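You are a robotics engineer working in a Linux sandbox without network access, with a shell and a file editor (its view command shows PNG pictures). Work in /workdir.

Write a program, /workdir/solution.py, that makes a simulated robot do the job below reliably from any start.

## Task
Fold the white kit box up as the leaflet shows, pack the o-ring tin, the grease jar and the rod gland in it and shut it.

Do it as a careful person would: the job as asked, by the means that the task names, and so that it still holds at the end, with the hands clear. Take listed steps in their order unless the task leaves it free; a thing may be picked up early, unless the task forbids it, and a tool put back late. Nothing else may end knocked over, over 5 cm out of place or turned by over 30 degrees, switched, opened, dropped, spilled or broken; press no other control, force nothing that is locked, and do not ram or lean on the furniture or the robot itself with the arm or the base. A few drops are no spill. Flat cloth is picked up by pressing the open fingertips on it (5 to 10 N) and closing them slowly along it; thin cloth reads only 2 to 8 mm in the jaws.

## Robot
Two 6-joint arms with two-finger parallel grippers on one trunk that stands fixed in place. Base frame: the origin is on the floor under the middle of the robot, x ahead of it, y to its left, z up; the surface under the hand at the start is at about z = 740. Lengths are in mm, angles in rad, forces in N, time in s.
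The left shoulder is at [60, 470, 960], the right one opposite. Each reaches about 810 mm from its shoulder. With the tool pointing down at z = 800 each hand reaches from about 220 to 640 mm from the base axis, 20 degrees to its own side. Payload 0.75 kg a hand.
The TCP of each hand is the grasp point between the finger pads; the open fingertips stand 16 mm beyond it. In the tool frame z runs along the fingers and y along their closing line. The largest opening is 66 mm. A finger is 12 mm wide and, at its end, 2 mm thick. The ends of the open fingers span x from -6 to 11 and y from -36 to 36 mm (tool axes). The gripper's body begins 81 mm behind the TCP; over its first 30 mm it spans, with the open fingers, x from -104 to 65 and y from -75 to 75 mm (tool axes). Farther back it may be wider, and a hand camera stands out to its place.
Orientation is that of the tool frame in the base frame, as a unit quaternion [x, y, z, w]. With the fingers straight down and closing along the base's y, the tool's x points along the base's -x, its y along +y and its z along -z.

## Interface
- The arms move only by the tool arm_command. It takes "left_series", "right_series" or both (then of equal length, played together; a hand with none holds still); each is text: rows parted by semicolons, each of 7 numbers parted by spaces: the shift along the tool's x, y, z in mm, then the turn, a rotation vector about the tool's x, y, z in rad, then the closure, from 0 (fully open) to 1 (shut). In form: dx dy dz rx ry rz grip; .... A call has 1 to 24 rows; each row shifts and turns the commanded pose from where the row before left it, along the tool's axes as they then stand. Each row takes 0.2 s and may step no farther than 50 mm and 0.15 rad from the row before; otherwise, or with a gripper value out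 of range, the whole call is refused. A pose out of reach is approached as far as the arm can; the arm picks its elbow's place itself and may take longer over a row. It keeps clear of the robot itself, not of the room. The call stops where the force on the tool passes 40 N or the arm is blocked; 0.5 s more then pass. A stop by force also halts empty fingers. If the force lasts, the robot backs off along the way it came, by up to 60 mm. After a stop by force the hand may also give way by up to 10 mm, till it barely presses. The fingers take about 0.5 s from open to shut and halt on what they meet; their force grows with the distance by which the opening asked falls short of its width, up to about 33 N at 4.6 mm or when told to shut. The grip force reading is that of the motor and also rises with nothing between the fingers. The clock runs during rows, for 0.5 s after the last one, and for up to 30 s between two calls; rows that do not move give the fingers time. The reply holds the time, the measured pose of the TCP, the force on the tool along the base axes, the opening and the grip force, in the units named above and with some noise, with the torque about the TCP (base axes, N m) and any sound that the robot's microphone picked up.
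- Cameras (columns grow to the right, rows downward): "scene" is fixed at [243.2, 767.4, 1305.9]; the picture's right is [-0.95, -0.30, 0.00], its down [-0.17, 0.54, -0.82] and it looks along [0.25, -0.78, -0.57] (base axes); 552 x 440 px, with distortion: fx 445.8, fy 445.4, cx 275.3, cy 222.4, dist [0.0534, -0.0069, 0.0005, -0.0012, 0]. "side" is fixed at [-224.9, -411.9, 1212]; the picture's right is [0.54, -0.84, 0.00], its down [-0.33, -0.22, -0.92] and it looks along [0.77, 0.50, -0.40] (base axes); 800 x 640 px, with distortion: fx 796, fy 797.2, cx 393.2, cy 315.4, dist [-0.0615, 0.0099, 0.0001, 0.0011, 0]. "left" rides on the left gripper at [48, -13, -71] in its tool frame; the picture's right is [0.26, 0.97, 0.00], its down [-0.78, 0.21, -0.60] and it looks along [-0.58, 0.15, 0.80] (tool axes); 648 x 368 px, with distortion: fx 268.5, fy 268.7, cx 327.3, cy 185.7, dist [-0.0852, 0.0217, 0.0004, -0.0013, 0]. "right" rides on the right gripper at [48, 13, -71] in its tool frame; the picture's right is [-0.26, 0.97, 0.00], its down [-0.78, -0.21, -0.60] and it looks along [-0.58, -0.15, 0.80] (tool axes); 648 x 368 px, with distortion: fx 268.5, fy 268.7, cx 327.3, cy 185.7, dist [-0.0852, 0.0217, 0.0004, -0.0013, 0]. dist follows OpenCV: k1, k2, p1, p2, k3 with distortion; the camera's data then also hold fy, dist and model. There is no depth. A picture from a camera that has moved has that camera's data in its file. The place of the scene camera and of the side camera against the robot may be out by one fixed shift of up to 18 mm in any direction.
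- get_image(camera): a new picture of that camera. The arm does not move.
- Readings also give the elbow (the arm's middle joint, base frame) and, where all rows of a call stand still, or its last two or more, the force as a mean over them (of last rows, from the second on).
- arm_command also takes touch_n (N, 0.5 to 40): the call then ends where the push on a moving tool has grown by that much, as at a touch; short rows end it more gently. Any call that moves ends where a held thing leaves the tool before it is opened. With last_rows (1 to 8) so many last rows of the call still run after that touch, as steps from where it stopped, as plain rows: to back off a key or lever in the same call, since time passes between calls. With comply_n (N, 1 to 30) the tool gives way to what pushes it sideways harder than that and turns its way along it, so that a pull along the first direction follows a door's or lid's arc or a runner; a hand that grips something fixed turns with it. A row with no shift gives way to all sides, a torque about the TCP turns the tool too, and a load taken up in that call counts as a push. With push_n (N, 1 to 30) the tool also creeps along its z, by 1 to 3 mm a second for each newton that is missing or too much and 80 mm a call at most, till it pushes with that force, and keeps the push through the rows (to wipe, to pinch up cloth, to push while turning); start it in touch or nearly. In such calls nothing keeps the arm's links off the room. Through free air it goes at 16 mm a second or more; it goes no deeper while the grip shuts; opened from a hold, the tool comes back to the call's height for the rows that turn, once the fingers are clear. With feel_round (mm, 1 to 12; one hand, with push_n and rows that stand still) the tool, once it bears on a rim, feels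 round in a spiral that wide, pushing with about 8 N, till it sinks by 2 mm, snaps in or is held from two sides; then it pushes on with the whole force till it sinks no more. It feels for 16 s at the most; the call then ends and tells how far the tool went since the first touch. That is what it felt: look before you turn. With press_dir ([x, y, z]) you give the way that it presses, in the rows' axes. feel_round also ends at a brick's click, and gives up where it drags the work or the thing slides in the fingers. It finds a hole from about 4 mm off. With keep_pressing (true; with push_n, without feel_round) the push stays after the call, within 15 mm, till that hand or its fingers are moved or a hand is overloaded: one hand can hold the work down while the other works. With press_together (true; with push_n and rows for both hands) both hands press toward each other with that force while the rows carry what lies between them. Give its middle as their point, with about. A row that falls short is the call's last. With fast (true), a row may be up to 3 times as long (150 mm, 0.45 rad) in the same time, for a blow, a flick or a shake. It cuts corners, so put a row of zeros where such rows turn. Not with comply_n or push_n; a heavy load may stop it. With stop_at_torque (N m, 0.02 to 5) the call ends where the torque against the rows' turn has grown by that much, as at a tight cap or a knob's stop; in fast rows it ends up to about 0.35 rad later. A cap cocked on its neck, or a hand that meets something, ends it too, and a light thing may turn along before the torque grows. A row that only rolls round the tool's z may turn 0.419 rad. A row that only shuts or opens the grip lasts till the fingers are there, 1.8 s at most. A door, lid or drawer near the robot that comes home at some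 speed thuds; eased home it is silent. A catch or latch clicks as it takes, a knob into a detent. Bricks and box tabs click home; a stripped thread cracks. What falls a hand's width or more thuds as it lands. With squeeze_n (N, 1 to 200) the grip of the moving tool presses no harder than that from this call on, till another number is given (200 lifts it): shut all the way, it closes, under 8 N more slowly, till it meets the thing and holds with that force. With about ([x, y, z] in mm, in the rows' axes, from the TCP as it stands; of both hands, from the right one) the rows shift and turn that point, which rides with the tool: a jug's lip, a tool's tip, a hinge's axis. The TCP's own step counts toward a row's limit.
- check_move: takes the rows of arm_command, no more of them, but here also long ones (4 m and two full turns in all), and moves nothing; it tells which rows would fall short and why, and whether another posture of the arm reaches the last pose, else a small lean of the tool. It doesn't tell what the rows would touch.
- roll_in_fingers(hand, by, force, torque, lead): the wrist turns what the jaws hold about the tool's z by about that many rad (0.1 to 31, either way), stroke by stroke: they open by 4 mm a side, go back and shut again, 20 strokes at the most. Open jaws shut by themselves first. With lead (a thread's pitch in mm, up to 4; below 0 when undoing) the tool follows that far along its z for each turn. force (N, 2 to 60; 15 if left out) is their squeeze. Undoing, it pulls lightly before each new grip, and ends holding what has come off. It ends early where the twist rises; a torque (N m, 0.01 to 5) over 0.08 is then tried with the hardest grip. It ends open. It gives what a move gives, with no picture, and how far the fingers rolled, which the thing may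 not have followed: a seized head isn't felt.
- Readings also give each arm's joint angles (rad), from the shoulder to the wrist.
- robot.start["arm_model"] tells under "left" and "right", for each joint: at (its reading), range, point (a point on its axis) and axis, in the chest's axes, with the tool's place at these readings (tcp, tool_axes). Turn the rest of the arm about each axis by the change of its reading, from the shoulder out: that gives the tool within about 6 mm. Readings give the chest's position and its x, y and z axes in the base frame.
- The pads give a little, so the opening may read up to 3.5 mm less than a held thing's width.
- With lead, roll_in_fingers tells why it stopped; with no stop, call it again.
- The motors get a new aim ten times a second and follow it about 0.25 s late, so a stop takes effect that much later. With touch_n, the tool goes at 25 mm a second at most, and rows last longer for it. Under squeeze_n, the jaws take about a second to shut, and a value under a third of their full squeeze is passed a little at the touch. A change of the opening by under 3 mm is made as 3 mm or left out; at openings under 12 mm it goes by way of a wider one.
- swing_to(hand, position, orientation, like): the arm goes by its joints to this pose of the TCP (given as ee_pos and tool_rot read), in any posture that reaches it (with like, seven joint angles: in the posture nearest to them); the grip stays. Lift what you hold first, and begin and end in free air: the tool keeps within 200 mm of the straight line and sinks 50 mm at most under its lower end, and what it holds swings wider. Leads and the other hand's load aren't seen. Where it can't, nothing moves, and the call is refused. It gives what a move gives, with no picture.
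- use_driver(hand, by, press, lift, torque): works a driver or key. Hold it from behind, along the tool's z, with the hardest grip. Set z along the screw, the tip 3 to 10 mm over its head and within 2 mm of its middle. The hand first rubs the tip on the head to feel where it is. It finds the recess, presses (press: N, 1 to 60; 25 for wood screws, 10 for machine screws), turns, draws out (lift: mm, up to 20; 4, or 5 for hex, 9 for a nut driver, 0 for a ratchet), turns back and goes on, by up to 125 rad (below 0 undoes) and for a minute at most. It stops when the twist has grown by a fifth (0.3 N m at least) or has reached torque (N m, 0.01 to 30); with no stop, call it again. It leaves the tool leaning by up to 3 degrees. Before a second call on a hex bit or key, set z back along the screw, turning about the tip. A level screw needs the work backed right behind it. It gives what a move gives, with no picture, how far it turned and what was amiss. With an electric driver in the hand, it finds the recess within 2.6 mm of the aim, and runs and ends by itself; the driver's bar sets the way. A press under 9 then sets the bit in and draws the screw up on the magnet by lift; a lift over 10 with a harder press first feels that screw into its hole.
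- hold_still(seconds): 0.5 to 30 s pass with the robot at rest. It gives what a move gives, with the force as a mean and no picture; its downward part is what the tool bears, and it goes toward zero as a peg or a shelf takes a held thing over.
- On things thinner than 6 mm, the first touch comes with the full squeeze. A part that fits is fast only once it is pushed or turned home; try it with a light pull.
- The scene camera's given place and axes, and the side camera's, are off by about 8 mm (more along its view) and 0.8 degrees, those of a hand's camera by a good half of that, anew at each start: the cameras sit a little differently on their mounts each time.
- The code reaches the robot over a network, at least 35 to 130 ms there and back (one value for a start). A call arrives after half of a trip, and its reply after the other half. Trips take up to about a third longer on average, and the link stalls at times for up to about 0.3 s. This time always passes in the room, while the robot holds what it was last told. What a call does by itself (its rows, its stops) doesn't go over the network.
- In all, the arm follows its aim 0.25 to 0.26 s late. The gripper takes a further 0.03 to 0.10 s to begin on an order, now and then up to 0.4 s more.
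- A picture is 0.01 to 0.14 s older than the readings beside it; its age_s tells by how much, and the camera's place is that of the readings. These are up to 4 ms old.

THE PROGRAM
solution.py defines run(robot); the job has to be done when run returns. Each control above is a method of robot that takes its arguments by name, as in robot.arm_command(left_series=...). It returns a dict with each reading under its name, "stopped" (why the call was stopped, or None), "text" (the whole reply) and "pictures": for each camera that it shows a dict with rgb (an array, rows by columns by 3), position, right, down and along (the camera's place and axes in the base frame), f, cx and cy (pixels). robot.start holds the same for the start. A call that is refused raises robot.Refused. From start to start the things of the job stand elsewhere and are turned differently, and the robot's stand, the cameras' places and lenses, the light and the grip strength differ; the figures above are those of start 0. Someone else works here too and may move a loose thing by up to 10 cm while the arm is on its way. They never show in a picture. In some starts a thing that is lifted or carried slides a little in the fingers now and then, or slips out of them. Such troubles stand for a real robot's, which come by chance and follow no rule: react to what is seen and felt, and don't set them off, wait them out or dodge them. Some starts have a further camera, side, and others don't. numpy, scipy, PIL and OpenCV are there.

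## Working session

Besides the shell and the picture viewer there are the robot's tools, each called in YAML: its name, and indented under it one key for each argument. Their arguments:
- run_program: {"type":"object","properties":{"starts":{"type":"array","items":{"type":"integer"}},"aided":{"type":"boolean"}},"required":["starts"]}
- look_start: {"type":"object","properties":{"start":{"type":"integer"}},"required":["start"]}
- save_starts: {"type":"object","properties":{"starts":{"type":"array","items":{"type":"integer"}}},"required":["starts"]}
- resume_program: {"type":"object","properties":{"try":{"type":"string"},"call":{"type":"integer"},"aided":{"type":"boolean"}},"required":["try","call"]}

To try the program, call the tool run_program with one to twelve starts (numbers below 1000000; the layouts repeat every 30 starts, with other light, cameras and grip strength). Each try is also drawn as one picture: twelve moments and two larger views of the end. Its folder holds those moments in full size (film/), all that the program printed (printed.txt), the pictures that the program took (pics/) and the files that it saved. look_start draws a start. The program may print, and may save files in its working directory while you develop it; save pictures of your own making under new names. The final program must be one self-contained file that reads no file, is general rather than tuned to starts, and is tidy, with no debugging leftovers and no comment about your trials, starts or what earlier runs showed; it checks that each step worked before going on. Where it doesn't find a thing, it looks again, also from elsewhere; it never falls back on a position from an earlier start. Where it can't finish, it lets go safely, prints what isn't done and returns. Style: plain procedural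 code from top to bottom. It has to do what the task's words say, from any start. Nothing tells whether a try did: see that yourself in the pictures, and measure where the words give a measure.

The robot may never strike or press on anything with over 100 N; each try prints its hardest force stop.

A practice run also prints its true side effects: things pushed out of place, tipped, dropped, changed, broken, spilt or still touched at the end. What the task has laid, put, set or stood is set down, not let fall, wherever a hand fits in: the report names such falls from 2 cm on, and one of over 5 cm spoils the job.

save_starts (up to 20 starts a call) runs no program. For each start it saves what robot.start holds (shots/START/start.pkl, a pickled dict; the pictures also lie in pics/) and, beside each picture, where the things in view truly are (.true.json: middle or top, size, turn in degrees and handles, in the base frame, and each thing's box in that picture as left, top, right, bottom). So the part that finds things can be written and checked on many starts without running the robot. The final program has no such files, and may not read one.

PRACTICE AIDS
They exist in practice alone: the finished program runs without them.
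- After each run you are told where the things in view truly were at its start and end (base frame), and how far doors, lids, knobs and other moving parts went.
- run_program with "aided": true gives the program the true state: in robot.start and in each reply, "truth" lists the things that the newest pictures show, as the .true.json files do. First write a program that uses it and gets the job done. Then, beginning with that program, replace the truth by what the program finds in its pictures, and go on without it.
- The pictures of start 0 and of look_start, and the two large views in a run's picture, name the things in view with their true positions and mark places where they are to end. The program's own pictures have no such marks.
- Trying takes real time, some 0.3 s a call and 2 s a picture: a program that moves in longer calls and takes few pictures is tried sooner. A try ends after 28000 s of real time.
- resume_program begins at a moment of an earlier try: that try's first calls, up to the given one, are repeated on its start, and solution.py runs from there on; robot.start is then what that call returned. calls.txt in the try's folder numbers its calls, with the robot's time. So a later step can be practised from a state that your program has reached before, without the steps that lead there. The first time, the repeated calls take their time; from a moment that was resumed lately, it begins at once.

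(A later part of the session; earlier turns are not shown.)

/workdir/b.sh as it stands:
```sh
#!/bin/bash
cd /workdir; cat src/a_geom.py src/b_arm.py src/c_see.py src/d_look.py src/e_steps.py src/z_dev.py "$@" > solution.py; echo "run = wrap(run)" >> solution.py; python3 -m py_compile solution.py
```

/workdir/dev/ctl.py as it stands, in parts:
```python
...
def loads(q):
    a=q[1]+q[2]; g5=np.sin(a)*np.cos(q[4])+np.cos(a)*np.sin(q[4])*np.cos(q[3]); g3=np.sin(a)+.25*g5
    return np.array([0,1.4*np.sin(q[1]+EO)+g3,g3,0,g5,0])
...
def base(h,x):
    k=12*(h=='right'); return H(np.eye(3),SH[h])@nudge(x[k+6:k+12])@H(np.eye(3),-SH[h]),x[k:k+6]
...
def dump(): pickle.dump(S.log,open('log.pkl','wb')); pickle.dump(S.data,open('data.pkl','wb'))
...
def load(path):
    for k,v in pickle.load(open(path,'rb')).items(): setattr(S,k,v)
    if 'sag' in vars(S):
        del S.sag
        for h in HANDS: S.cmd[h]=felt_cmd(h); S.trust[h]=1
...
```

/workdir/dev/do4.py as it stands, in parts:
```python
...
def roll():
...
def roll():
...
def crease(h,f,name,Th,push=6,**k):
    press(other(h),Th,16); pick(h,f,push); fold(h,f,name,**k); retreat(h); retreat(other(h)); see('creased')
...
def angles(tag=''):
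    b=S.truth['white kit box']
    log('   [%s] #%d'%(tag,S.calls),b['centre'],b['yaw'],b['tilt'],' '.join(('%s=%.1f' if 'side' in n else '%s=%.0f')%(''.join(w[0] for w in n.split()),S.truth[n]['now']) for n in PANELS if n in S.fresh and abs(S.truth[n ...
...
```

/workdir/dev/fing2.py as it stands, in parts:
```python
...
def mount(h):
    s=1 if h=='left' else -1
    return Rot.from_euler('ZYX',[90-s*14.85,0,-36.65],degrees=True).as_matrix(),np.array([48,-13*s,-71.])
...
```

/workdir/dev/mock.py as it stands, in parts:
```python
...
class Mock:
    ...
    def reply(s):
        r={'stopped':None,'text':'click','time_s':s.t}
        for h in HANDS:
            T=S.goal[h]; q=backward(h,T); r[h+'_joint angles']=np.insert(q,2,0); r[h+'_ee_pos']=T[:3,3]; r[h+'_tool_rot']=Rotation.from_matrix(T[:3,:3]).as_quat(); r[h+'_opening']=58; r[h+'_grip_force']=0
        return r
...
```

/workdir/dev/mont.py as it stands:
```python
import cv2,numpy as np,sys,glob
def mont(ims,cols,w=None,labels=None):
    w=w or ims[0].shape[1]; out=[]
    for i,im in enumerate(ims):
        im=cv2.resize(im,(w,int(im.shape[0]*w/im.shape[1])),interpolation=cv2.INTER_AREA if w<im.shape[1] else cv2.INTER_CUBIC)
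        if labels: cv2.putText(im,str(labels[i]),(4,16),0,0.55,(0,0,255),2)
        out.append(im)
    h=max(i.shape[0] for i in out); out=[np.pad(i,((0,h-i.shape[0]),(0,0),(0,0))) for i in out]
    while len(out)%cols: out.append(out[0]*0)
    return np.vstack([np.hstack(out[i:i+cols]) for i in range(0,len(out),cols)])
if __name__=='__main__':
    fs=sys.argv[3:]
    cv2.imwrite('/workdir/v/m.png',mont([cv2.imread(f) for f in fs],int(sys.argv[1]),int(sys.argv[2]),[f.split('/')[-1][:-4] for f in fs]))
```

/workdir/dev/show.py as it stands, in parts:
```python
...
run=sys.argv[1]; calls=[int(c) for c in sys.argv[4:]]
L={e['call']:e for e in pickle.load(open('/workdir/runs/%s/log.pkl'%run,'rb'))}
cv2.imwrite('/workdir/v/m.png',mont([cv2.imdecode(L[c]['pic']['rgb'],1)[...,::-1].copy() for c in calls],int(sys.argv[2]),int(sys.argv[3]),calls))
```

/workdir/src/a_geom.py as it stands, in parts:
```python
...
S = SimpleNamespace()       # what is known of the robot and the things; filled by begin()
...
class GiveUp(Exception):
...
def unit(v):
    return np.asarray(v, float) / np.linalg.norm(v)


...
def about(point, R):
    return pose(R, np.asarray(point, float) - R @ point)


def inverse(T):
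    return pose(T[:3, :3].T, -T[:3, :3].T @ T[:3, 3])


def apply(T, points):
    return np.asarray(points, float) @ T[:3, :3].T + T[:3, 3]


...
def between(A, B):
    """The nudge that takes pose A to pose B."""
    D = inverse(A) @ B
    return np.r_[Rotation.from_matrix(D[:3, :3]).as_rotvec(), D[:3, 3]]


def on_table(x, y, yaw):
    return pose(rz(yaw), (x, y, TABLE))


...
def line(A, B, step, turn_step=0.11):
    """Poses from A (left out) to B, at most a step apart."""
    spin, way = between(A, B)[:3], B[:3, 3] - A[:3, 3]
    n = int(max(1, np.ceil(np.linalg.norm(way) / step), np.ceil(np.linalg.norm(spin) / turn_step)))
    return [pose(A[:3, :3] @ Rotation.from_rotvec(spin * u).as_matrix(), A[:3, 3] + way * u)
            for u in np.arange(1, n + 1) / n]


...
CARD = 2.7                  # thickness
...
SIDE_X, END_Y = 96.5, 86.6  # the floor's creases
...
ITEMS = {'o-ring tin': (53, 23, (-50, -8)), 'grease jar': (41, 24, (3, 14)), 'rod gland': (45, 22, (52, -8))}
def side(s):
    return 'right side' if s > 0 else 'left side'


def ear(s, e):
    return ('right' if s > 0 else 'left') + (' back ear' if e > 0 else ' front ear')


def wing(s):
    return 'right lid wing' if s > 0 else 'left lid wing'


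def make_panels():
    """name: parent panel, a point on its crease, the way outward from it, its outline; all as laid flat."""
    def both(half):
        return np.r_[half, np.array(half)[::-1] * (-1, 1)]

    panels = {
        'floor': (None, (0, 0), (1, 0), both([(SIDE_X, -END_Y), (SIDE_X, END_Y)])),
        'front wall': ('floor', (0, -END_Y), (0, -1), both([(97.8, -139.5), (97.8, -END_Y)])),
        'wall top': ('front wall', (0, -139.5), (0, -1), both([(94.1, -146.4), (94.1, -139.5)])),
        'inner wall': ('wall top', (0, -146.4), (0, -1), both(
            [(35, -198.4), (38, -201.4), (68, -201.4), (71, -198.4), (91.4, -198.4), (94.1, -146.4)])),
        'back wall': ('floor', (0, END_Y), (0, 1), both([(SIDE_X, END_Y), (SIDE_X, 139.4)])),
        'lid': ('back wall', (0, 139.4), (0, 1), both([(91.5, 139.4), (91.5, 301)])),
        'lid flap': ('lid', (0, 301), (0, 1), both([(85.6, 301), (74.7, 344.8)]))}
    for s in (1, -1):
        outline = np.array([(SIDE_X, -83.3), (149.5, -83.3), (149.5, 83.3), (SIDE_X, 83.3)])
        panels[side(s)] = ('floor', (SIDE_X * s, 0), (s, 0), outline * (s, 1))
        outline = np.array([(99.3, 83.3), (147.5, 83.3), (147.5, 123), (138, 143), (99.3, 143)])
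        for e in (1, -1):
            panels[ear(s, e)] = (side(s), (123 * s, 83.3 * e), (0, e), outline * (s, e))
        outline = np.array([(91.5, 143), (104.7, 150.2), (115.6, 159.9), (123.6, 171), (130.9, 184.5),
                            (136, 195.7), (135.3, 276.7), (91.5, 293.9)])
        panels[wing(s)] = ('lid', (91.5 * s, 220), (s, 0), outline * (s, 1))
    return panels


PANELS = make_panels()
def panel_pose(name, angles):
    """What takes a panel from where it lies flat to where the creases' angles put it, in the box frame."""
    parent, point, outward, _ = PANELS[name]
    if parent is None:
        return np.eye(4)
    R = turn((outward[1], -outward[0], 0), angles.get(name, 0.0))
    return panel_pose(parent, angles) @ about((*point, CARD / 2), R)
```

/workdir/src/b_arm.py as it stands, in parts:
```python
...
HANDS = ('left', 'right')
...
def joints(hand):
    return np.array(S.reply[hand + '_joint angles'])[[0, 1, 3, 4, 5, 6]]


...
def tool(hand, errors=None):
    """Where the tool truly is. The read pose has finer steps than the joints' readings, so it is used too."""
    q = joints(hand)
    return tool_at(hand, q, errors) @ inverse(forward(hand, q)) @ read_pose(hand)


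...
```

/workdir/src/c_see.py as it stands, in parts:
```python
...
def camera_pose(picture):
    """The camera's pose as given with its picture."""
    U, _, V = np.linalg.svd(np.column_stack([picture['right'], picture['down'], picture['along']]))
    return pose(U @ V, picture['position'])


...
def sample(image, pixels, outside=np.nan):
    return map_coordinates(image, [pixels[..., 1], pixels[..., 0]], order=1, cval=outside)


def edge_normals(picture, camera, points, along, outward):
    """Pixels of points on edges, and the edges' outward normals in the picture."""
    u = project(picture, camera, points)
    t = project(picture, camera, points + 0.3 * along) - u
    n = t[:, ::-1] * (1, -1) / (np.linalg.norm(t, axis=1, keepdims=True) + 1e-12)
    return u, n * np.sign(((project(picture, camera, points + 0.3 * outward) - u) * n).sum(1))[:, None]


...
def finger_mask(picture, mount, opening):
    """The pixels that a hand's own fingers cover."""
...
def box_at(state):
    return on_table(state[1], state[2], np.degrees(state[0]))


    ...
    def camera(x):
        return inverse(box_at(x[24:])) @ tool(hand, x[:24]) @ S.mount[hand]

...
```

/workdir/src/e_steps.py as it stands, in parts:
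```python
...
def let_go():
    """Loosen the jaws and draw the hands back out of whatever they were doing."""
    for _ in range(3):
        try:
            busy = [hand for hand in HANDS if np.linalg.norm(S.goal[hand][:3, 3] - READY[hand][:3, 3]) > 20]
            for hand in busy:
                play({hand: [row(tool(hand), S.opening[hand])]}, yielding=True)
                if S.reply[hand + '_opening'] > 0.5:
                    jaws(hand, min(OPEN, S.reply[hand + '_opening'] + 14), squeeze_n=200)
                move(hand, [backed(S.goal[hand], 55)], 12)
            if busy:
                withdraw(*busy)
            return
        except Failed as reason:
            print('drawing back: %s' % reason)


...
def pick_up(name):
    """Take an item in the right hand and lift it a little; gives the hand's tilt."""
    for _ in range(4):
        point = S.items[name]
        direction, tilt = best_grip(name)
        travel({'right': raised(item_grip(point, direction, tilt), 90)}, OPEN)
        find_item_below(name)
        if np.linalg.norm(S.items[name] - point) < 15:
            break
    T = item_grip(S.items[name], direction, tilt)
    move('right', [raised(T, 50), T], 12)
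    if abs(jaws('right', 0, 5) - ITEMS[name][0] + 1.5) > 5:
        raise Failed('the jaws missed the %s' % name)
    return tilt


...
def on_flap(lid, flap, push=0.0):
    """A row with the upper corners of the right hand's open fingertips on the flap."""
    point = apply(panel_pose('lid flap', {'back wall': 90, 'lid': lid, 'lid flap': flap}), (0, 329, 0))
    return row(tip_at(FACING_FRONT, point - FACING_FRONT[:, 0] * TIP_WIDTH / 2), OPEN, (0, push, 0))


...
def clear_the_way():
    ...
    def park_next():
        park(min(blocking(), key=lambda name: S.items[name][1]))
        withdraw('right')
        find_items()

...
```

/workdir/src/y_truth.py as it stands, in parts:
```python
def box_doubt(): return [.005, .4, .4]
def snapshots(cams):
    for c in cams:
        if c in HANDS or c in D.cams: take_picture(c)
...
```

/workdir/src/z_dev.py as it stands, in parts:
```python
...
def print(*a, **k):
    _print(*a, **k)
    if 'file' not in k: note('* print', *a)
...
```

View /workdir/v/m.png

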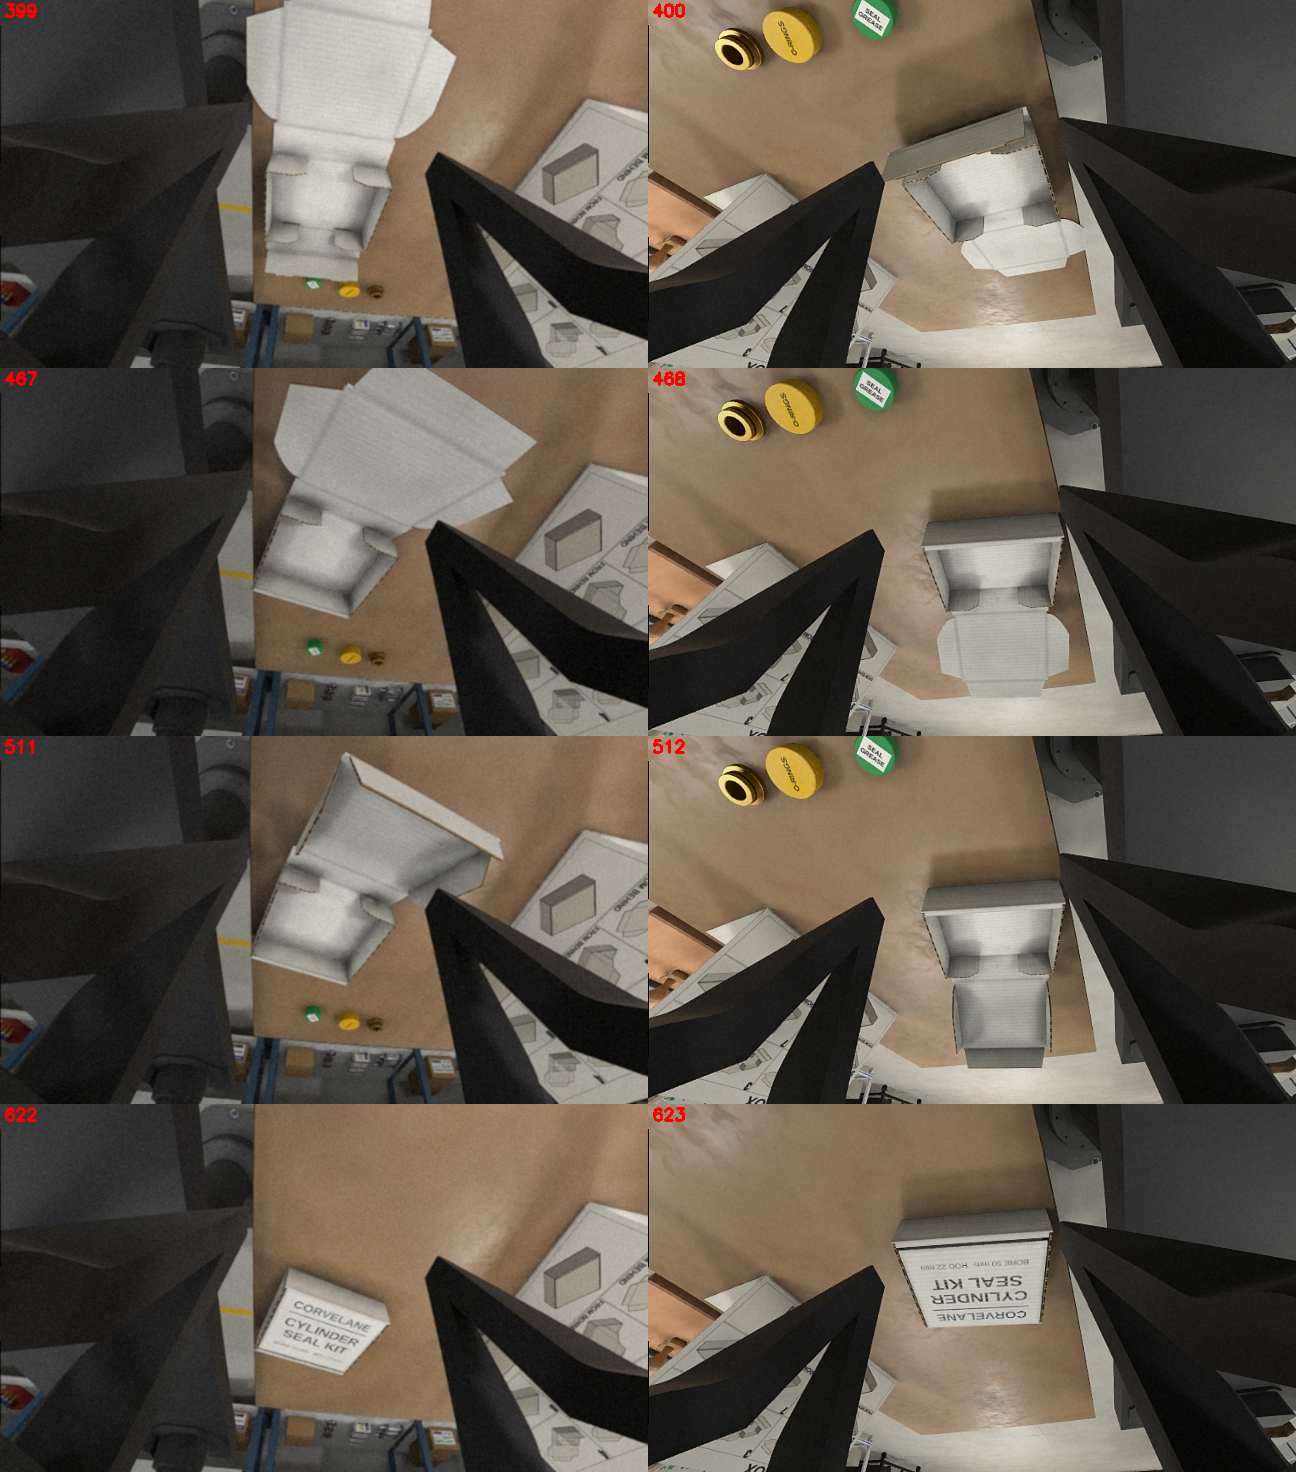

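```bash
cd /workdir && python3 - <<'E'
import pickle,glob
L=pickle.load(open('runs/087_start6/log.pkl','rb'))
e=[e for e in L if e['call']==399][0]
for t in e['truth'][:7]: print(t)
print(pickle.loads(e['S']).keys())
for f in sorted(glob.glob('runs/0[5-8]*/log.pkl')):
    import os
    s=os.path.getsize(f)
    if s>8e6: print(f.split('/')[1], s//10**6, end='; ')
E
```

```text
{'name': 'white kit box', 'centre': [364.0, 31.0, 741.0], 'size': [193.0, 173.0, 3.0], 'yaw': 1.0, 'tilt': 0, 'foot_top_z': [740.0, 743.0]}
{'name': 'o-ring tin', 'centre': [482.0, -263.0, 751.0], 'size': [53.0, 53.0, 23.0], 'yaw': -110.0, 'tilt': 0, 'foot_top_z': [740.0, 763.0]}
{'name': 'white kit box inside', 'top': [364.0, 33.0, 743.0], 'size': [166.0, 136.0], 'yaw': 1.0}
{'name': 'grease jar', 'centre': [384.0, -243.0, 752.0], 'size': [41.0, 41.0, 24.0], 'yaw': 120.0, 'tilt': 0, 'foot_top_z': [740.0, 764.0]}
{'name': 'rod gland', 'centre': [560.0, -277.0, 751.0], 'size': [45.0, 45.0, 22.0], 'yaw': 11.0, 'tilt': 0, 'foot_top_z': [740.0, 762.0]}
{'name': 'white kit box inner wall', 'centre': [365.0, -96.0, 809.0], 'handles': [[365.0, -96.0, 827.0]], 'moves': 'turns', 'axis': [-1.0, -0.01, 0.0], 'pivot': [365.0, -96.0, 782.0], 'now': 1.4, 'shut_open': [90.0, 0.0]}
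{'name': 'white kit box wall top', 'centre': [365.0, -96.0, 779.0], 'moves': 'turns', 'axis': [-1.0, -0.01, 0.0], 'pivot': [365.0, -96.0, 776.0], 'now': 48.2, 'shut_open': [90.0, 0.0]}
dict_keys(['clicks', 'errors', 'box', 'items', 'doubt', 'angles', 'unsure', 'drift', 'command', 'goal', 'trust', 'opening', 'mount', 'pressure', 'anchor'])
051_start3 10; 052_start0 35; 052_start12 35; 052_start21 37; 052_start7 33; 053_start0 13; 054_start0 88; 054_start12 87; 054_start21 78; 054_start3 81; 055_start0 35; 055_start21 31; 055_start9 45; 056_start21 11; 057_start21 11; 060_start0 67; 060_start21 59; 060_start3 68; 060_start9 58; 062_start1 78; 062_start12 72; 062_start26 61; 062_start7 52; 069_start2 48; 069_start4 60; 069_start5 55; 069_start8 46; 071_start8 12; 076_start13 56; 076_start2 67; 076_start5 60; 076_start8 71; 077_start8 38; 078_start8 29; 079_start8 14; 080_start8 20; 081_start8 15; 082_start8 11; 085_start13 10; 087_start10 80; 087_start11 64; 087_start13 67; 087_start14 68; 087_start2 69; 087_start6 67; 
```

```bash
mkdir -p /workdir/w && cd /workdir && cat > w/base.py <<'E'
import sys,pickle,glob,os,time
for f in ('a_geom','b_arm','c_see'): exec(open('/workdir/src/%s.py'%f).read())
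np.set_printoptions(precision=1, suppress=True, linewidth=220)
def note(*a): pass
def short(n): return ''.join(w[0] for w in n.split())
def decode(p): return {**p,'rgb':cv2.imdecode(p['rgb'],1)}
sys.path.insert(0,'/workdir/dev')
from mont import mont
E
cat > w/mkset.py <<'E'
exec(open('/workdir/w/base.py').read())
from scipy.optimize import least_squares
def names(tr): return {t['name'].replace('white kit box ',''):t for t in tr or []}
def precise(now,angles,B0):
    A,P=[],[]
    for n,t in now.items():
        if n in PANELS and 'pivot' in t:
            A.append(apply(panel_pose(PANELS[n][0],angles),(*PANELS[n][1],CARD/2))); P.append(t['pivot'])
    if len(A)<3: return B0,None
    A,P=np.array(A),np.array(P); s0=np.array([np.arctan2(B0[1,0],B0[0,0]),B0[0,3],B0[1,3]])
    f=lambda s: np.r_[(apply(box_at(s),A)-P)[:,:2].ravel(),(s-s0)*(57,1,1)]
    r=least_squares(f,s0,loss='soft_l1',f_scale=.5); return box_at(r.x),abs(r.fun).max()
for run in sys.argv[1:]:
    L=pickle.load(open('/workdir/runs/%s/log.pkl'%run,'rb')); T={}; out=[]; angles={n:0. for n in PANELS}; i=0; res=[]
    while i<len(L):
        e=L[i]; kind=e['tag'][-3] if e['tag'][-2]=='snapshots' else e['tag'][-2]
        group=[e]
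        if kind in('look','survey'):
            while i+len(group)<len(L) and L[i+len(group)]['tag']==e['tag'] and L[i+len(group)]['cam']!='left': group.append(L[i+len(group)])
        i+=len(group); now={}
        for g in group: now.update(names(g['truth']))
        T.update(now); before=dict(angles)
        if 'white kit box' not in T: continue
        b=T['white kit box']; B=on_table(*b['centre'][:2],b['yaw']); new=dict(angles)
        for s in (1,-1):
            for k in (1,-1):
                if side(s) not in now and ear(s,k) in now:
                    p=apply(inverse(B),now[ear(s,k)]['pivot']); a=np.array(now[ear(s,k)]['axis'])@B[:3,:3]
                    a=a*np.sign(a[0]*(p[0]-s*SIDE_X)+a[2]*(p[2]-1.35)); new[side(s)]=float(np.degrees(np.arctan2(a[2],s*a[0])))
        new.update({n:t['now'] for n,t in now.items() if 'now' in t})
        if kind not in('look','survey','glance','find_items','find_item_below'): continue
        if kind=='look': angles=new
        B,r=precise(now,new,B); res.append(r or 0)
        vars(S).update(pickle.loads(e['S'])); S.reply=e['reply']
        views=[dict(hand=g['cam'],pic=g['pic'],camera=tool(g['cam'])@S.mount[g['cam']] if g['cam'] in HANDS else camera_pose(g['pic']),mount=S.mount.get(g['cam']),opening=S.reply.get(g['cam']+'_opening')) for g in group]
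        out.append(dict(run=run,call=e['call'],kind=kind,tag=e['tag'],views=views,box=S.box,angles=dict(S.angles),unsure=set(S.unsure),before=before,true_box=B,true_angles=new,seen=set(now),
            items={n:np.array([*T[n]['centre'][:2],T[n]['foot_top_z'][0]]) for n in ITEMS if n in T},known=dict(S.items),tools={h:tool(h) for h in HANDS},openings={h:S.reply[h+'_opening'] for h in HANDS},joints={h:joints(h) for h in HANDS},tilt=b['tilt']))
    pickle.dump(out,open('/workdir/w/set_%s.pkl'%run,'wb')); print(run,len(out),np.round(np.percentile(res,[50,90,100]),1),end='; ')
E
python3 w/mkset.py 060_start{0,21,3,9} 062_start{1,12,26,7} 069_start{2,4,5,8} 076_start{13,2,5,8} 087_start{10,11,13,14,2,6}; du -sh w
```

```text
060_start0 97 [  1.4   1.8 109.7]; 060_start21 93 [  1.4   1.7 109.9]; 060_start3 103 [  1.3   1.8 150.8]; 060_start9 87 [  1.3   1.8 109.1]; 062_start1 99 [ 1.4  1.7 60.3]; 062_start12 96 [  1.4   1.7 120.9]; 062_start26 96 [  1.3   1.8 106.7]; 062_start7 75 [1.5 1.7 1.9]; 069_start2 54 [1.3 1.7 1.9]; 069_start4 88 [  1.3   1.7 112.1]; 069_start5 90 [ 1.5 29.9 36.6]; 069_start8 50 [1.4 1.7 1.9]; 076_start13 77 [1.4 1.7 1.8]; 076_start2 87 [1.4 1.7 1.8]; 076_start5 99 [  1.2   1.6 112.4]; 076_start8 92 [  1.3   1.7 110.4]; 087_start10 102 [  1.4   1.7 109.7]; 087_start11 89 [  1.4   1.7 111.9]; 087_start13 85 [  1.3   1.7 113.1]; 087_start14 97 [  1.4   1.7 108.1]; 087_start2 87 [  1.2   1.7 112.4]; 087_start6 87 [  1.3   1.8 110.3]; 1.1G	w
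```

```bash
cd /workdir && cat > w/piv.py <<'E'
exec(open('/workdir/w/base.py').read())
import collections
np.set_printoptions(precision=2)
acc=collections.defaultdict(list)
for f in glob.glob('runs/087_start*/log.pkl')+glob.glob('runs/076_start*/log.pkl'):
    last=None
    for e in pickle.load(open(f,'rb')):
        T={t['name'].replace('white kit box ',''):t for t in e['truth'] or []}
        if 'white kit box' not in T: continue
        b=T['white kit box']; B=on_table(*b['centre'][:2],b['yaw'])
        if b['tilt']: continue
        A={n:t['now'] for n,t in T.items() if 'now' in t}
        for n,t in T.items():
            if 'pivot' in t:
                chain=[];p=PANELS[n][0]
                while p!='floor': chain.append(p);p=PANELS[p][0]
                if all(c in A for c in chain):
                    P=apply(inverse(B@panel_pose(PANELS[n][0],A)),t['pivot'])
                    acc[n,int(sum(A[c] for c in chain)>25)].append(P)
for k in sorted(acc): print(k,len(acc[k]),np.mean(acc[k],0)-(*PANELS[k[0]][1],CARD/2))
E
python3 w/piv.py
```

```text
('back wall', 0) 1288 [0.07 0.04 0.02]
('front wall', 0) 1831 [ 0.01  0.01 -0.  ]
('inner wall', 0) 1189 [-0.09  0.    0.09]
('inner wall', 1) 598 [ 0.09  0.1  -0.21]
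('left back ear', 0) 598 [-0.67 -0.03  0.11]
('left back ear', 1) 762 [-1.16 -0.01  0.1 ]
('left front ear', 0) 599 [-0.76  0.13  0.1 ]
('left front ear', 1) 998 [-1.18  0.18 -0.05]
('left lid wing', 0) 693 [-0.38  1.4  -0.27]
('left lid wing', 1) 93 [-0.8   1.2  -0.06]
('left side', 0) 1654 [0.03 0.08 0.15]
('lid', 0) 1061 [ 0.09  0.19 -0.14]
('lid', 1) 96 [-0.2   0.05  0.13]
('lid flap', 0) 515 [ 0.33  1.62 -0.35]
('lid flap', 1) 88 [-0.47  1.54 -0.22]
('right back ear', 0) 354 [ 0.91 -0.19  0.27]
('right back ear', 1) 324 [ 1.09 -0.17 -0.04]
('right front ear', 0) 334 [ 0.8  -0.06  0.21]
('right front ear', 1) 555 [1.11 0.09 0.  ]
('right lid wing', 0) 495 [ 0.7  1.2 -0.2]
('right lid wing', 1) 59 [ 0.06  1.56 -0.05]
('right side', 0) 1028 [ 0.1  -0.01  0.07]
('wall top', 0) 1214 [-0.01 -0.08  0.27]
('wall top', 1) 598 [0.13 0.16 0.05]
```

```bash
cd /workdir && python3 - <<'E'
import re
s=open('src/a_geom.py').read()
s=s.replace("both([(91.5, 139.4), (91.5, 301)])","both([(92, 139.4), (92, 302.6)])").replace("('lid', (0, 301), (0, 1), both([(85.6, 301), (74.7, 344.8)]))","('lid', (0, 302.6), (0, 1), both([(85.6, 302.6), (74.7, 344.8)]))")
s=s.replace("(123 * s, 83.3 * e)","(124 * s, 83.3 * e)").replace("[(91.5, 143), (104.7, 150.2)","[(92, 143), (104.7, 150.2)").replace("(135.3, 276.7), (91.5, 293.9)])\n        panels[wing(s)] = ('lid', (91.5 * s, 220)","(135.3, 276.7), (92, 293.9)])\n        panels[wing(s)] = ('lid', (92 * s, 221.4)")
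open('src/a_geom.py','w').write(s)
s=open('src/e_steps.py').read()
s=s.replace("(0, 329, 0))","(0, 330.6, 1.6))")
open('src/e_steps.py','w').write(s)
s=open('w/mkset.py').read()
s=s.replace("if n in PANELS and 'pivot' in t:","if n in PANELS and 'pivot' in t and (PANELS[n][0] in now or PANELS[n][0]=='floor') and ('back wall' in now or 'lid' not in n):")
s=s.replace("        new.update({n:t['now']","""        if 'back wall' not in now and 'lid' in now:
            p=apply(inverse(B),now['lid']['pivot']); new['back wall']=float(np.degrees(np.arctan2(p[2]-1.35,p[1]-END_Y)))
        new.update({n:t['now']""")
open('w/mkset.py','w').write(s)
E
grep -n "92" src/a_geom.py | cut -c1-150; python3 w/mkset.py 060_start{0,21,3,9} 062_start{1,12,26,7} 069_start{2,4,5,8} 076_start{13,2,5,8} 087_start{10,11,13,14,2,6}
cat > w/sv.py <<'E'
exec(open('/workdir/w/base.py').read())
for run in ('087_start6','076_start2'):
  for d in pickle.load(open('w/set_%s.pkl'%run,'rb')):
    if d['kind']=='look':
        off=between(d['box'],d['true_box'])
        print(d['call'],d['tag'][-4],'%.1f %.0f %.0f'%(off[2]*57.3,off[3],off[4]),' '.join('%s:%.0f>%.0f'%(short(n),d['angles'][n],d['true_angles'][n]) for n in PANELS if n in d['unsure'] or abs(d['angles'][n]-d['true_angles'][n])>2))
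E
python3 w/sv.py | cut -c1-130
```

```text
147:        'lid': ('back wall', (0, 139.4), (0, 1), both([(92, 139.4), (92, 302.6)])),
155:        outline = np.array([(92, 143), (104.7, 150.2), (115.6, 159.9), (123.6, 171), (130.9, 184.5),
156:                            (136, 195.7), (135.3, 276.7), (92, 293.9)])
157:        panels[wing(s)] = ('lid', (92 * s, 221.4), (s, 0), outline * (s, 1))
060_start0 97 [0.5 0.6 0.8]; 060_start21 93 [0.5 0.8 0.8]; 060_start3 103 [0.5 0.7 0.8]; 060_start9 87 [0.5 0.7 0.8]; 062_start1 99 [0.5 0.7 0.8]; 062_start12 96 [0.6 0.7 0.8]; 062_start26 96 [0.5 0.6 0.8]; 062_start7 75 [0.6 0.7 0.8]; 069_start2 54 [0.6 0.7 0.9]; 069_start4 88 [0.5 0.6 0.8]; 069_start5 90 [ 0.6 28.8 30.3]; 069_start8 50 [0.6 0.8 0.8]; 076_start13 77 [0.5 0.7 0.8]; 076_start2 87 [0.6 0.7 0.8]; 076_start5 99 [0.5 0.6 0.8]; 076_start8 92 [0.5 0.6 0.7]; 087_start10 102 [0.6 0.6 0.7]; 087_start11 89 [0.5 0.7 1. ]; 087_start13 85 [0.5 0.6 0.8]; 087_start14 97 [0.5 0.7 0.7]; 087_start2 87 [0.5 0.6 0.8]; 087_start6 87 [0.5 0.6 0.7]; 24 survey -0.3 0 -0 
47 until -0.4 0 -0 
66 until -0.4 0 -0 
81 until 0.9 8 15 
145 until -0.9 11 2 ls:16>17
160 until -0.0 2 1 
179 until 0.2 -1 2 ls:88>90 lbe:-32>-35 lfe:-32>-35
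194 until -0.5 8 1 
226 until 0.4 -18 4 rs:16>16
241 until -0.1 2 1 
258 until 1.0 -2 -2 rs:88>88 rbe:-32>0 rfe:-32>-31
277 until -0.3 -1 -2 rbe:89>0
296 until 0.0 -1 1 rbe:89>0 rfe:89>91
311 until 0.1 -2 -1 rbe:89>0
331 until -0.3 -1 -2 rbe:89>0 lbe:89>90
351 until -0.1 -2 1 rbe:89>0 lfe:89>90
365 until 0.7 -2 1 fw:16>16 rbe:89>0 lfe:90>86
381 until -0.2 -1 3 fw:47>45 rbe:89>0 lfe:86>90
399 until -0.4 -1 3 fw:37>40 wt:48>48 iw:1>1 rbe:89>0
441 until 0.1 1 -1 fw:90>90 wt:90>89 iw:90>90 rbe:89>0
453 until 0.3 1 0 
467 until 0.2 1 -0 wt:88>85 iw:91>94 bw:33>33 l:0>-1
511 until 0.0 0 -1 lf:70>70 rlw:91>88 llw:91>89
523 until -0.1 -2 -1 
546 until -0.1 0 -0 
569 until -0.1 0 -0 
592 until -0.0 0 0 
622 until -0.6 -0 -3 bw:90>87 l:90>92 lf:90>88 rlw:90>88 llw:90>89
24 survey -0.1 1 -0 
47 until 0.0 1 -0 
66 until 0.0 1 -0 
81 until -5.6 -15 7 
96 until -1.4 -1 3 
152 until 0.2 1 0 ls:12>4
176 until -0.7 7 -1 ls:12>17
195 until 0.3 -1 2 ls:88>89 lbe:0>-32 lfe:0>-32
210 until -1.6 10 0 
234 until -1.0 -6 2 rs:12>6
258 until -0.1 -12 1 rs:12>19
273 until -1.3 3 -1 
290 until 0.9 -1 -3 rs:88>90 rbe:0>0 rfe:0>-34
309 until -0.4 -0 -1 fw:0>-2 rs:90>78
328 until -0.6 -2 -3 rbe:89>0
348 until 0.7 -0 2 rbe:89>0 rfe:89>90
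363 until -1.0 -3 -1 rbe:89>0
383 until -0.0 -1 -3 rbe:89>0 lbe:89>90
403 until 0.2 -2 3 rbe:89>0 lfe:89>89
417 until 1.0 -1 0 fw:16>14 rbe:89>0 lfe:89>85
433 until 0.0 -2 3 fw:47>45 rbe:89>0 lfe:85>90
451 until -0.1 -1 2 fw:37>41 wt:48>46 iw:1>1 rbe:89>0
474 until 0.4 -13 4 fw:90>52 wt:90>57 iw:90>27 rs:79>91 rbe:89>0
512 until -1.7 5 32 fw:90>48 wt:90>45 iw:90>20
550 until -1.5 7 32 fw:90>48 wt:90>45 iw:90>20
572 until -0.1 -13 8 fw:90>52 wt:90>54 iw:90>52
593 until 0.3 -1 24 fw:90>52 wt:90>54 iw:90>52
613 until -0.3 -4 6 fw:90>52 wt:90>56 iw:90>52
633 until -0.6 -2 6 fw:90>52 wt:90>55 iw:90>52
655 until 0.3 -3 11 fw:90>52 wt:90>46 iw:90>52
675 until 0.4 -0 26 fw:90>52 wt:90>50 iw:90>52 lfe:88>90
694 until 0.4 -2 6 fw:90>52 wt:90>50 iw:90>52
```

```bash
cd /workdir && cat > src/c2_fit.py <<'E'


# ---------------------------------------------------------------- finding the folded box in pictures

NAMES = list(PANELS)


def panel_map():
    """Which panel lies at each half millimetre of the flat blank; -1 where there is none."""
    labels = np.full((1200, 640), -1, np.int16)
    for i, name in enumerate(NAMES):
        cv2.fillPoly(labels, [np.round((PANELS[name][3] + (160, 225)) * 2).astype(np.int32)], i)
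    return labels


PANEL_MAP = panel_map()


def panel_at(x, y):
    return PANEL_MAP[np.clip((y + 225.25) * 2, 0, 1199).astype(int), np.clip((x + 160.25) * 2, 0, 639).astype(int)]


def outline_marks():
    """Points round each panel: its number, the point, the outward normal, and the panel beyond (-1 at a cut edge)."""
    marks = []
    for i, name in enumerate(NAMES):
        outline = PANELS[name][3]
        for a, b in zip(outline, np.roll(outline, -1, 0)):
            n = round(np.linalg.norm(b - a) / 8)
            outward = unit(b - a)[::-1] * (1, -1)
            outward *= 1 if panel_at(*(a + b) / 2 - outward) == i else -1
            for point in a + (b - a) * (np.arange(n)[:, None] + 0.5) / max(n, 1):
                marks.append((i, *point, 0, *outward, 0, panel_at(*point + 0.9 * outward)))
    marks = np.array(marks)
    return marks[:, 0].astype(int), marks[:, 1:4], marks[:, 4:7], marks[:, 7].astype(int)


OWNER, MARKS, OUTWARD, BEYOND = outline_marks()


def panel_poses(angles):
    poses = [np.eye(4)]
    for name in NAMES[1:]:
        parent, point, (x, y), _ = PANELS[name]
        R = cv2.Rodrigues(np.radians(angles[name]) * np.array([y, -x, 0.0]))[0]
        poses.append(poses[NAMES.index(parent)] @ about((*point, CARD / 2), R))
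    return np.array(poses)


def hits(poses, eyes, rays):
    """For each panel and ray, how many ray lengths from the eye it meets that panel's face; infinite if never."""
    local = rays @ poses[:, :3, :3]
    reach = (CARD * (eyes[:, 2:] > CARD / 2) - eyes[:, 2:]) / (local[..., 2] + 1e-9)
    labels = panel_at(eyes[:, :1] + reach * local[..., 0], eyes[:, 1:2] + reach * local[..., 1])
    return np.where((labels == np.arange(len(poses))[:, None]) & (reach > 0), reach, np.inf)


def placed_marks(poses, eye):
    """The marks on the faces that an eye sees: points, outward normals, the faces' normals, and the eye per panel."""
    R = poses[OWNER, :3, :3]
    eyes = ((eye - poses[:, :3, 3])[:, None] @ poses[:, :3, :3])[:, 0]
    inner = eyes[OWNER, 2] > CARD / 2
    outward, normal = (R @ OUTWARD[..., None])[..., 0], R[:, :, 2] * np.where(inner, 1, -1)[:, None]
    points = (R @ MARKS[..., None])[..., 0] + poses[OWNER, :3, 3] + R[:, :, 2] * (CARD * inner)[:, None]
    return points, outward, normal, eyes


def visible_edges(view, camera, angles):
    """The box's edges in a picture: which marks, their pixels and outward normals, their weights, and their kinds."""
    poses, eye = panel_poses(angles), camera[:3, 3]
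    points, outward, normal, eyes = placed_marks(poses, eye)
    along, rays = np.cross(normal, outward), points - eye
    distance = np.linalg.norm(rays, axis=1)
    across = np.cross(along, rays) / distance[:, None]
    length = np.linalg.norm(across, axis=1)
    across *= (np.sign((across * outward).sum(1)) / length)[:, None]
    clear = hits(poses, eyes, rays - outward).min(0) > 1 - 2.5 / distance
    behind = hits(poses, eyes, rays + across * (CARD + 2 * distance / view['f'])[:, None])
    alone = np.isinf(behind.min(0))
    facing = -(normal * rays).sum(1) / distance
    weight = clear * length * np.where(alone, 1, BEYOND < 0) * np.clip(0.3 + 4 * facing, 0, 1)
    which = np.flatnonzero(weight > 0.1)
    u, n = edge_normals(view, camera, points[which], along[which], across[which])
    return which, u, n, weight[which], alone[which]
E
cat > w/feat.py <<'E'
exec(open('/workdir/w/base.py').read()); exec(open('/workdir/src/c2_fit.py').read())
def truth_angles(d): return {n:(d['true_angles'][n] if (n in d['seen'] or n not in [ear(1,1),ear(-1,1)]) else d['angles'][n]) for n in PANELS}
D=pickle.load(open('w/set_%s.pkl'%sys.argv[1],'rb')); ims=[]
print(len(OWNER))
for d in D:
    if d['call'] in map(int,sys.argv[2:]):
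        for v in d['views'][:2]:
            p=decode(v['pic']); t0=time.time()
            which,u,n,w,alone=visible_edges(p,inverse(d['true_box'])@v['camera'],truth_angles(d)); print(len(u),time.time()-t0)
            im=cv2.resize(p['rgb'][...,::-1],None,fx=2.5,fy=2.5,interpolation=cv2.INTER_CUBIC)
            for a,b,c,k in zip((u+.5)*2.5-.5,n,alone,w):
                cv2.line(im,tuple((a*16).astype(int)),tuple(((a+b*7*k)*16).astype(int)),(0,0,255) if c else (255,80,0),1,cv2.LINE_AA,4)
            c=np.clip(((u.min(0)+u.max(0))/2*2.5).astype(int),(330,330),(1620-330,920-330)); ims.append(im[c[1]-330:c[1]+330,c[0]-330:c[0]+330].copy())
cv2.imwrite('v/m.png',mont(ims,2))
E
python3 w/feat.py 087_start6 399 511
```

```text
773
289 0.0025064945220947266
345 0.0019559860229492188
353 0.0018248558044433594
246 0.001760244369506836
```

View /workdir/v/m.png

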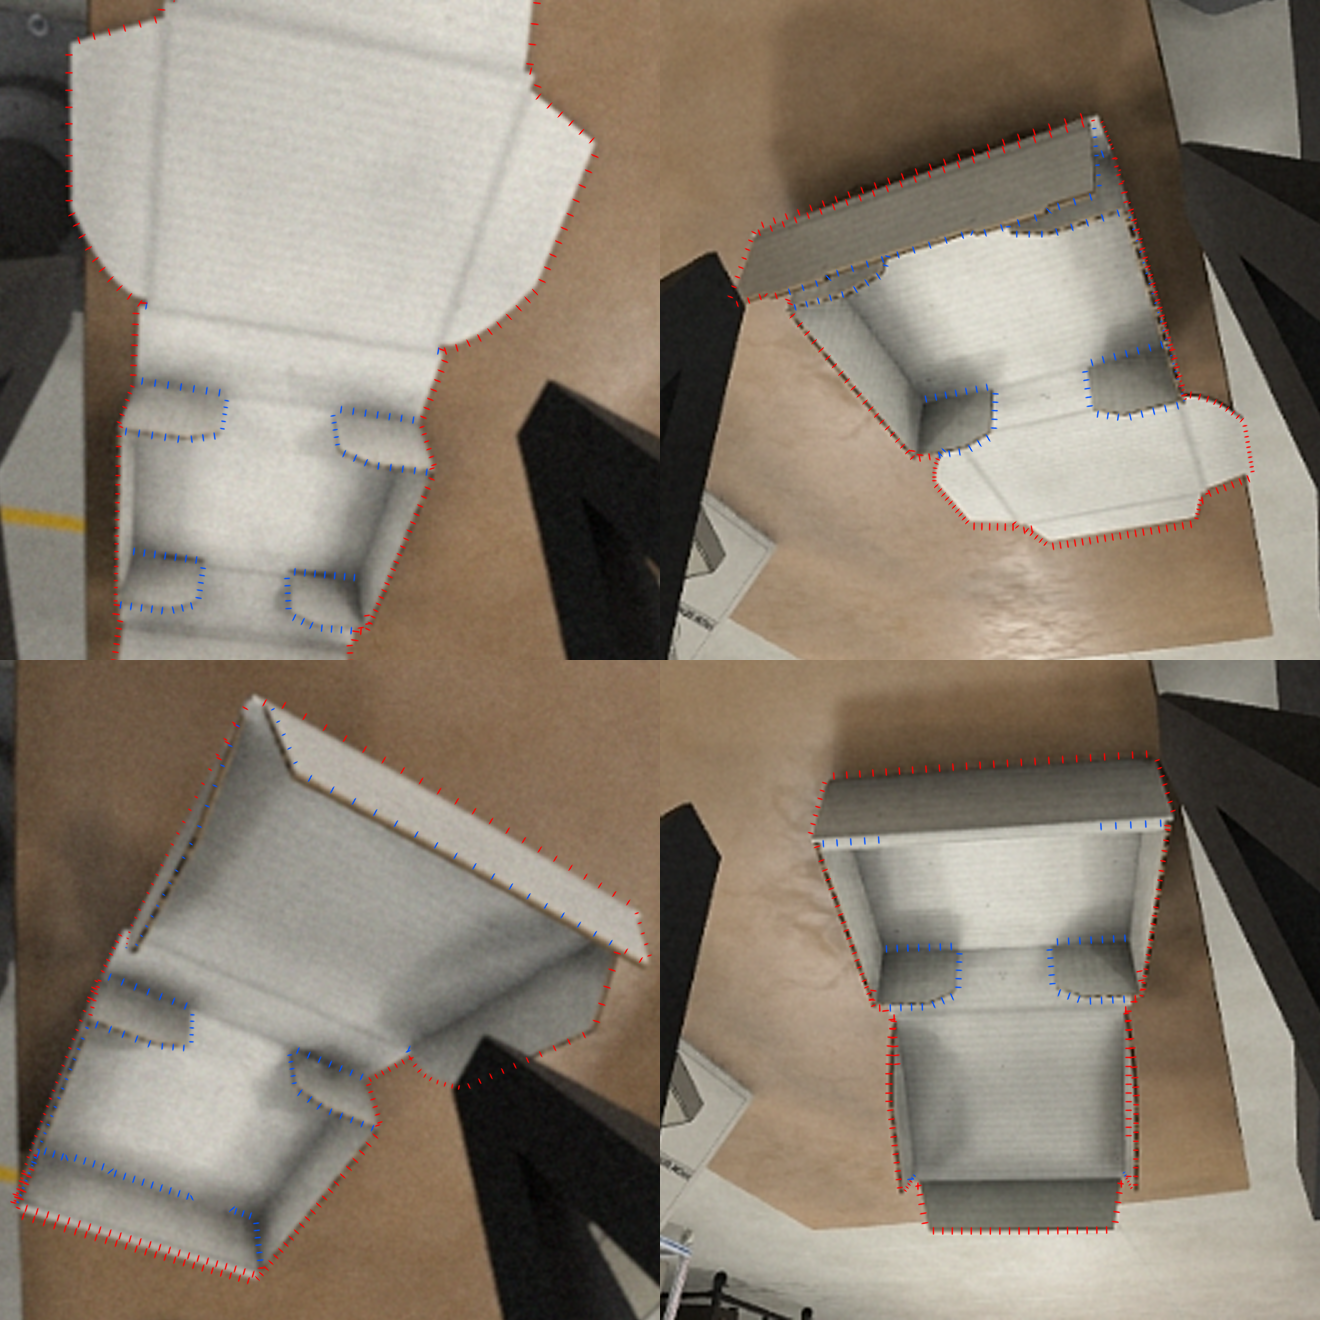

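```bash
cd /workdir && cat > src/c2_fit.py <<'E'


# ---------------------------------------------------------------- finding the folded box in pictures

NAMES = list(PANELS)


def panel_masks():
    """Each panel with a millimetre to spare, drawn in half millimetres."""
    masks = np.zeros((len(NAMES), 1200, 640), np.uint8)
    for mask, name in zip(masks, NAMES):
        cv2.fillPoly(mask, [np.round((PANELS[name][3] + (160, 225)) * 2).astype(np.int32)], 1)
        cv2.dilate(mask, np.ones((5, 5)), mask)
    return masks > 0


PANEL_MASKS = panel_masks()


def on_panels(x, y):
    """Whether points of the flat blank lie on each panel; a row for each."""
    rows, columns = np.clip(2 * y + 450.5, 0, 1199).astype(int), np.clip(2 * x + 320.5, 0, 639).astype(int)
    return PANEL_MASKS[np.arange(len(NAMES))[:, None], rows, columns]


def outline_marks():
    """Points round each panel: its number, the point, the outward normal, and whether it lies on a crease."""
    marks = []
    for i, name in enumerate(NAMES):
        outline = PANELS[name][3]
        for a, b in zip(outline, np.roll(outline, -1, 0)):
            n, outward = round(np.linalg.norm(b - a) / 8), unit(b - a)[::-1] * (1, -1)
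            outward *= 1 if on_panels(*(a + b) / 2 - 2.5 * outward)[i, 0] else -1
            marks += [(i, *a + (b - a) * (k + 0.5) / n, 0, *outward, 0) for k in range(n)]
    marks = np.array(marks)
    return marks[:, 0].astype(int), marks[:, 1:4], marks[:, 4:7], on_panels(marks[:, 1], marks[:, 2]).sum(0) > 1


OWNER, MARKS, OUTWARD, CREASED = outline_marks()


def panel_poses(angles):
    poses = [np.eye(4)]
    for name in NAMES[1:]:
        parent, point, (x, y), _ = PANELS[name]
        R = cv2.Rodrigues(np.radians(angles[name]) * np.array([y, -x, 0.0]))[0]
        poses.append(poses[NAMES.index(parent)] @ about((*point, CARD / 2), R))
    return np.array(poses)


def first_hit(poses, eyes, rays):
    """How many ray lengths from the eye each ray meets a panel; infinite if it meets none."""
    local = rays @ poses[:, :3, :3]
    reach = (CARD * (eyes[:, 2:] > CARD / 2) - eyes[:, 2:]) / (local[..., 2] + 1e-9)
    met = on_panels(eyes[:, :1] + reach * local[..., 0], eyes[:, 1:2] + reach * local[..., 1]) & (reach > 0)
    return np.where(met, reach, np.inf).min(0)


def placed_marks(poses, eye):
    """The marks on the faces that an eye sees: points, outward normals, the faces' normals, and the eye per panel."""
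    R = poses[OWNER, :3, :3]
    eyes = ((eye - poses[:, :3, 3])[:, None] @ poses[:, :3, :3])[:, 0]
    inner = eyes[OWNER, 2] > CARD / 2
    outward, normal = (R @ OUTWARD[..., None])[..., 0], R[:, :, 2] * np.where(inner, 1, -1)[:, None]
    points = (R @ MARKS[..., None])[..., 0] + poses[OWNER, :3, 3] + R[:, :, 2] * (CARD * inner)[:, None]
    return points, outward, normal, eyes


def visible_edges(view, camera, angles):
    """The box's edges in a picture: which marks, their pixels and outward normals, their weights, and their kinds."""
    poses, eye = panel_poses(angles), camera[:3, 3]
    points, outward, normal, eyes = placed_marks(poses, eye)
    along, rays = np.cross(normal, outward), points - eye
    distance = np.linalg.norm(rays, axis=1)
    across = np.cross(along, rays) / distance[:, None]
    length = np.linalg.norm(across, axis=1)
    across *= (np.sign((across * outward).sum(1)) / length)[:, None]
    clear = first_hit(poses, eyes, rays - outward) > 1 - 2.5 / distance
    alone = np.isinf(first_hit(poses, eyes, rays + across * np.where(CREASED, 2.2, 5.5)[:, None]))
    facing = -(normal * rays).sum(1) / distance
    weight = clear * length * (alone | ~CREASED) * np.clip(0.3 + 4 * facing, 0, 1)
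    which = np.flatnonzero(weight > 0.1)
    u, n = edge_normals(view, camera, points[which], along[which], across[which])
    return which, u, n, weight[which], alone[which]
E
cat >> w/base.py <<'E'
RUNS=[os.path.basename(f)[4:-4] for f in sorted(glob.glob('/workdir/w/set_*.pkl'))]
def load(run): return pickle.load(open('/workdir/w/set_%s.pkl'%run,'rb'))
def truth_angles(d): return {n:(d['true_angles'][n] if (n in d['seen'] or n not in [ear(1,1),ear(-1,1)]) else d['angles'][n]) for n in PANELS}
E
cat > w/feat2.py <<'E'
exec(open('/workdir/w/base.py').read()); exec(open('/workdir/src/c2_fit.py').read())
np.set_printoptions(precision=2)
rows=[]; t=np.arange(-14,14.1,.5)
for run in RUNS:
    if run=='069_start5': continue
    q0s={'left':[],'right':[]}
    for d in [d for d in load(run) if d['kind']=='look'][3::2]:
        for v in d['views'][:2]:
            p=decode(v['pic']); which,u,n,w,alone=visible_edges(p,inverse(d['true_box'])@v['camera'],truth_angles(d))
            im=np.log(cv2.GaussianBlur(p['rgb'].astype(np.float32),(0,0),.7)+8); m=finger_mask(p,v['mount'],v['opening'])
            L=im.mean(2); Q=im[...,0]-im[...,2]; q0=np.median(Q[(L>np.percentile(L,94))]); l0=np.percentile(L,97)
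            L[m]=np.nan; Q[m]=np.nan; px=u[:,None]+n[:,None]*t[:,None]
            a,b=sample(L,px)-l0,sample(Q,px)-q0; ok=np.isfinite(a).all(1)&(w>.6)
            rows.append((a[ok],b[ok],alone[ok],CREASED[which][ok],OWNER[which][ok]))
            q0s[v['hand']].append((q0,np.nanmedian(b[alone,42]),l0,np.nanmedian(a[alone,42])))
    print(run,*[np.median(v,0) for v in q0s.values()],*['%.2f'%np.ptp(np.array(v)[:,0]) for v in q0s.values()])
pickle.dump([np.concatenate(c) for c in zip(*rows)],open('w/prof.pkl','wb'))
E
python3 w/feat2.py
```

```text
060_start0 [ 0.05  0.39  5.41 -0.67] [ 0.05  0.33  5.48 -0.54] 0.02 0.06
060_start21 [ 0.03  0.39  5.47 -0.64] [-0.01  0.32  5.51 -0.51] 0.05 0.02
060_start3 [ 0.03  0.39  5.26 -0.66] [ 0.06  0.31  5.3  -0.51] 0.03 0.03
060_start9 [ 0.08  0.39  5.18 -0.67] [-0.04  0.29  5.28 -0.57] 0.03 0.01
062_start1 [ 0.06  0.4   5.5  -0.63] [ 0.13  0.3   5.43 -0.5 ] 0.09 0.04
062_start12 [ 0.05  0.39  5.32 -0.64] [ 0.06  0.3   5.46 -0.53] 0.03 0.07
062_start26 [ 0.1   0.41  5.38 -0.71] [ 0.09  0.37  5.32 -0.59] 0.03 0.02
062_start7 [ 0.13  0.41  5.25 -0.75] [ 0.09  0.35  5.28 -0.63] 0.00 0.04
069_start2 [ 0.03  0.42  5.49 -0.63] [-0.01  0.34  5.46 -0.54] 0.03 0.00
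069_start4 [-0.03  0.4   5.43 -0.65] [-0.01  0.3   5.51 -0.47] 0.03 0.02
069_start8 [-0.02  0.39  5.32 -0.6 ] [ 0.03  0.36  5.34 -0.57] 0.00 0.00
076_start13 [-0.02  0.39  5.34 -0.66] [ 0.01  0.34  5.38 -0.55] 0.00 0.02
076_start2 [ 0.03  0.41  5.49 -0.66] [-0.    0.35  5.4  -0.56] 0.03 0.02
076_start5 [ 0.08  0.38  5.39 -0.63] [-0.02  0.31  5.46 -0.54] 0.04 0.02
076_start8 [-0.02  0.38  5.28 -0.65] [ 0.03  0.34  5.33 -0.56] 0.03 0.02
087_start10 [ 0.11  0.41  5.44 -0.64] [ 0.05  0.29  5.36 -0.55] 0.04 0.04
087_start11 [-0.03  0.36  5.21 -0.61] [ 0.01  0.22  5.32 -0.43] 0.03 0.01
087_start13 [-0.02  0.39  5.32 -0.66] [ 0.01  0.32  5.38 -0.54] 0.02 0.02
087_start14 [-0.04  0.39  5.26 -0.67] [ 0.05  0.31  5.41 -0.51] 0.03 0.02
087_start2 [ 0.03  0.41  5.48 -0.67] [-0.    0.36  5.39 -0.59] 0.08 0.02
087_start6 [ 0.06  0.39  5.28 -0.67] [ 0.07  0.33  5.34 -0.53] 0.02 0.03
```

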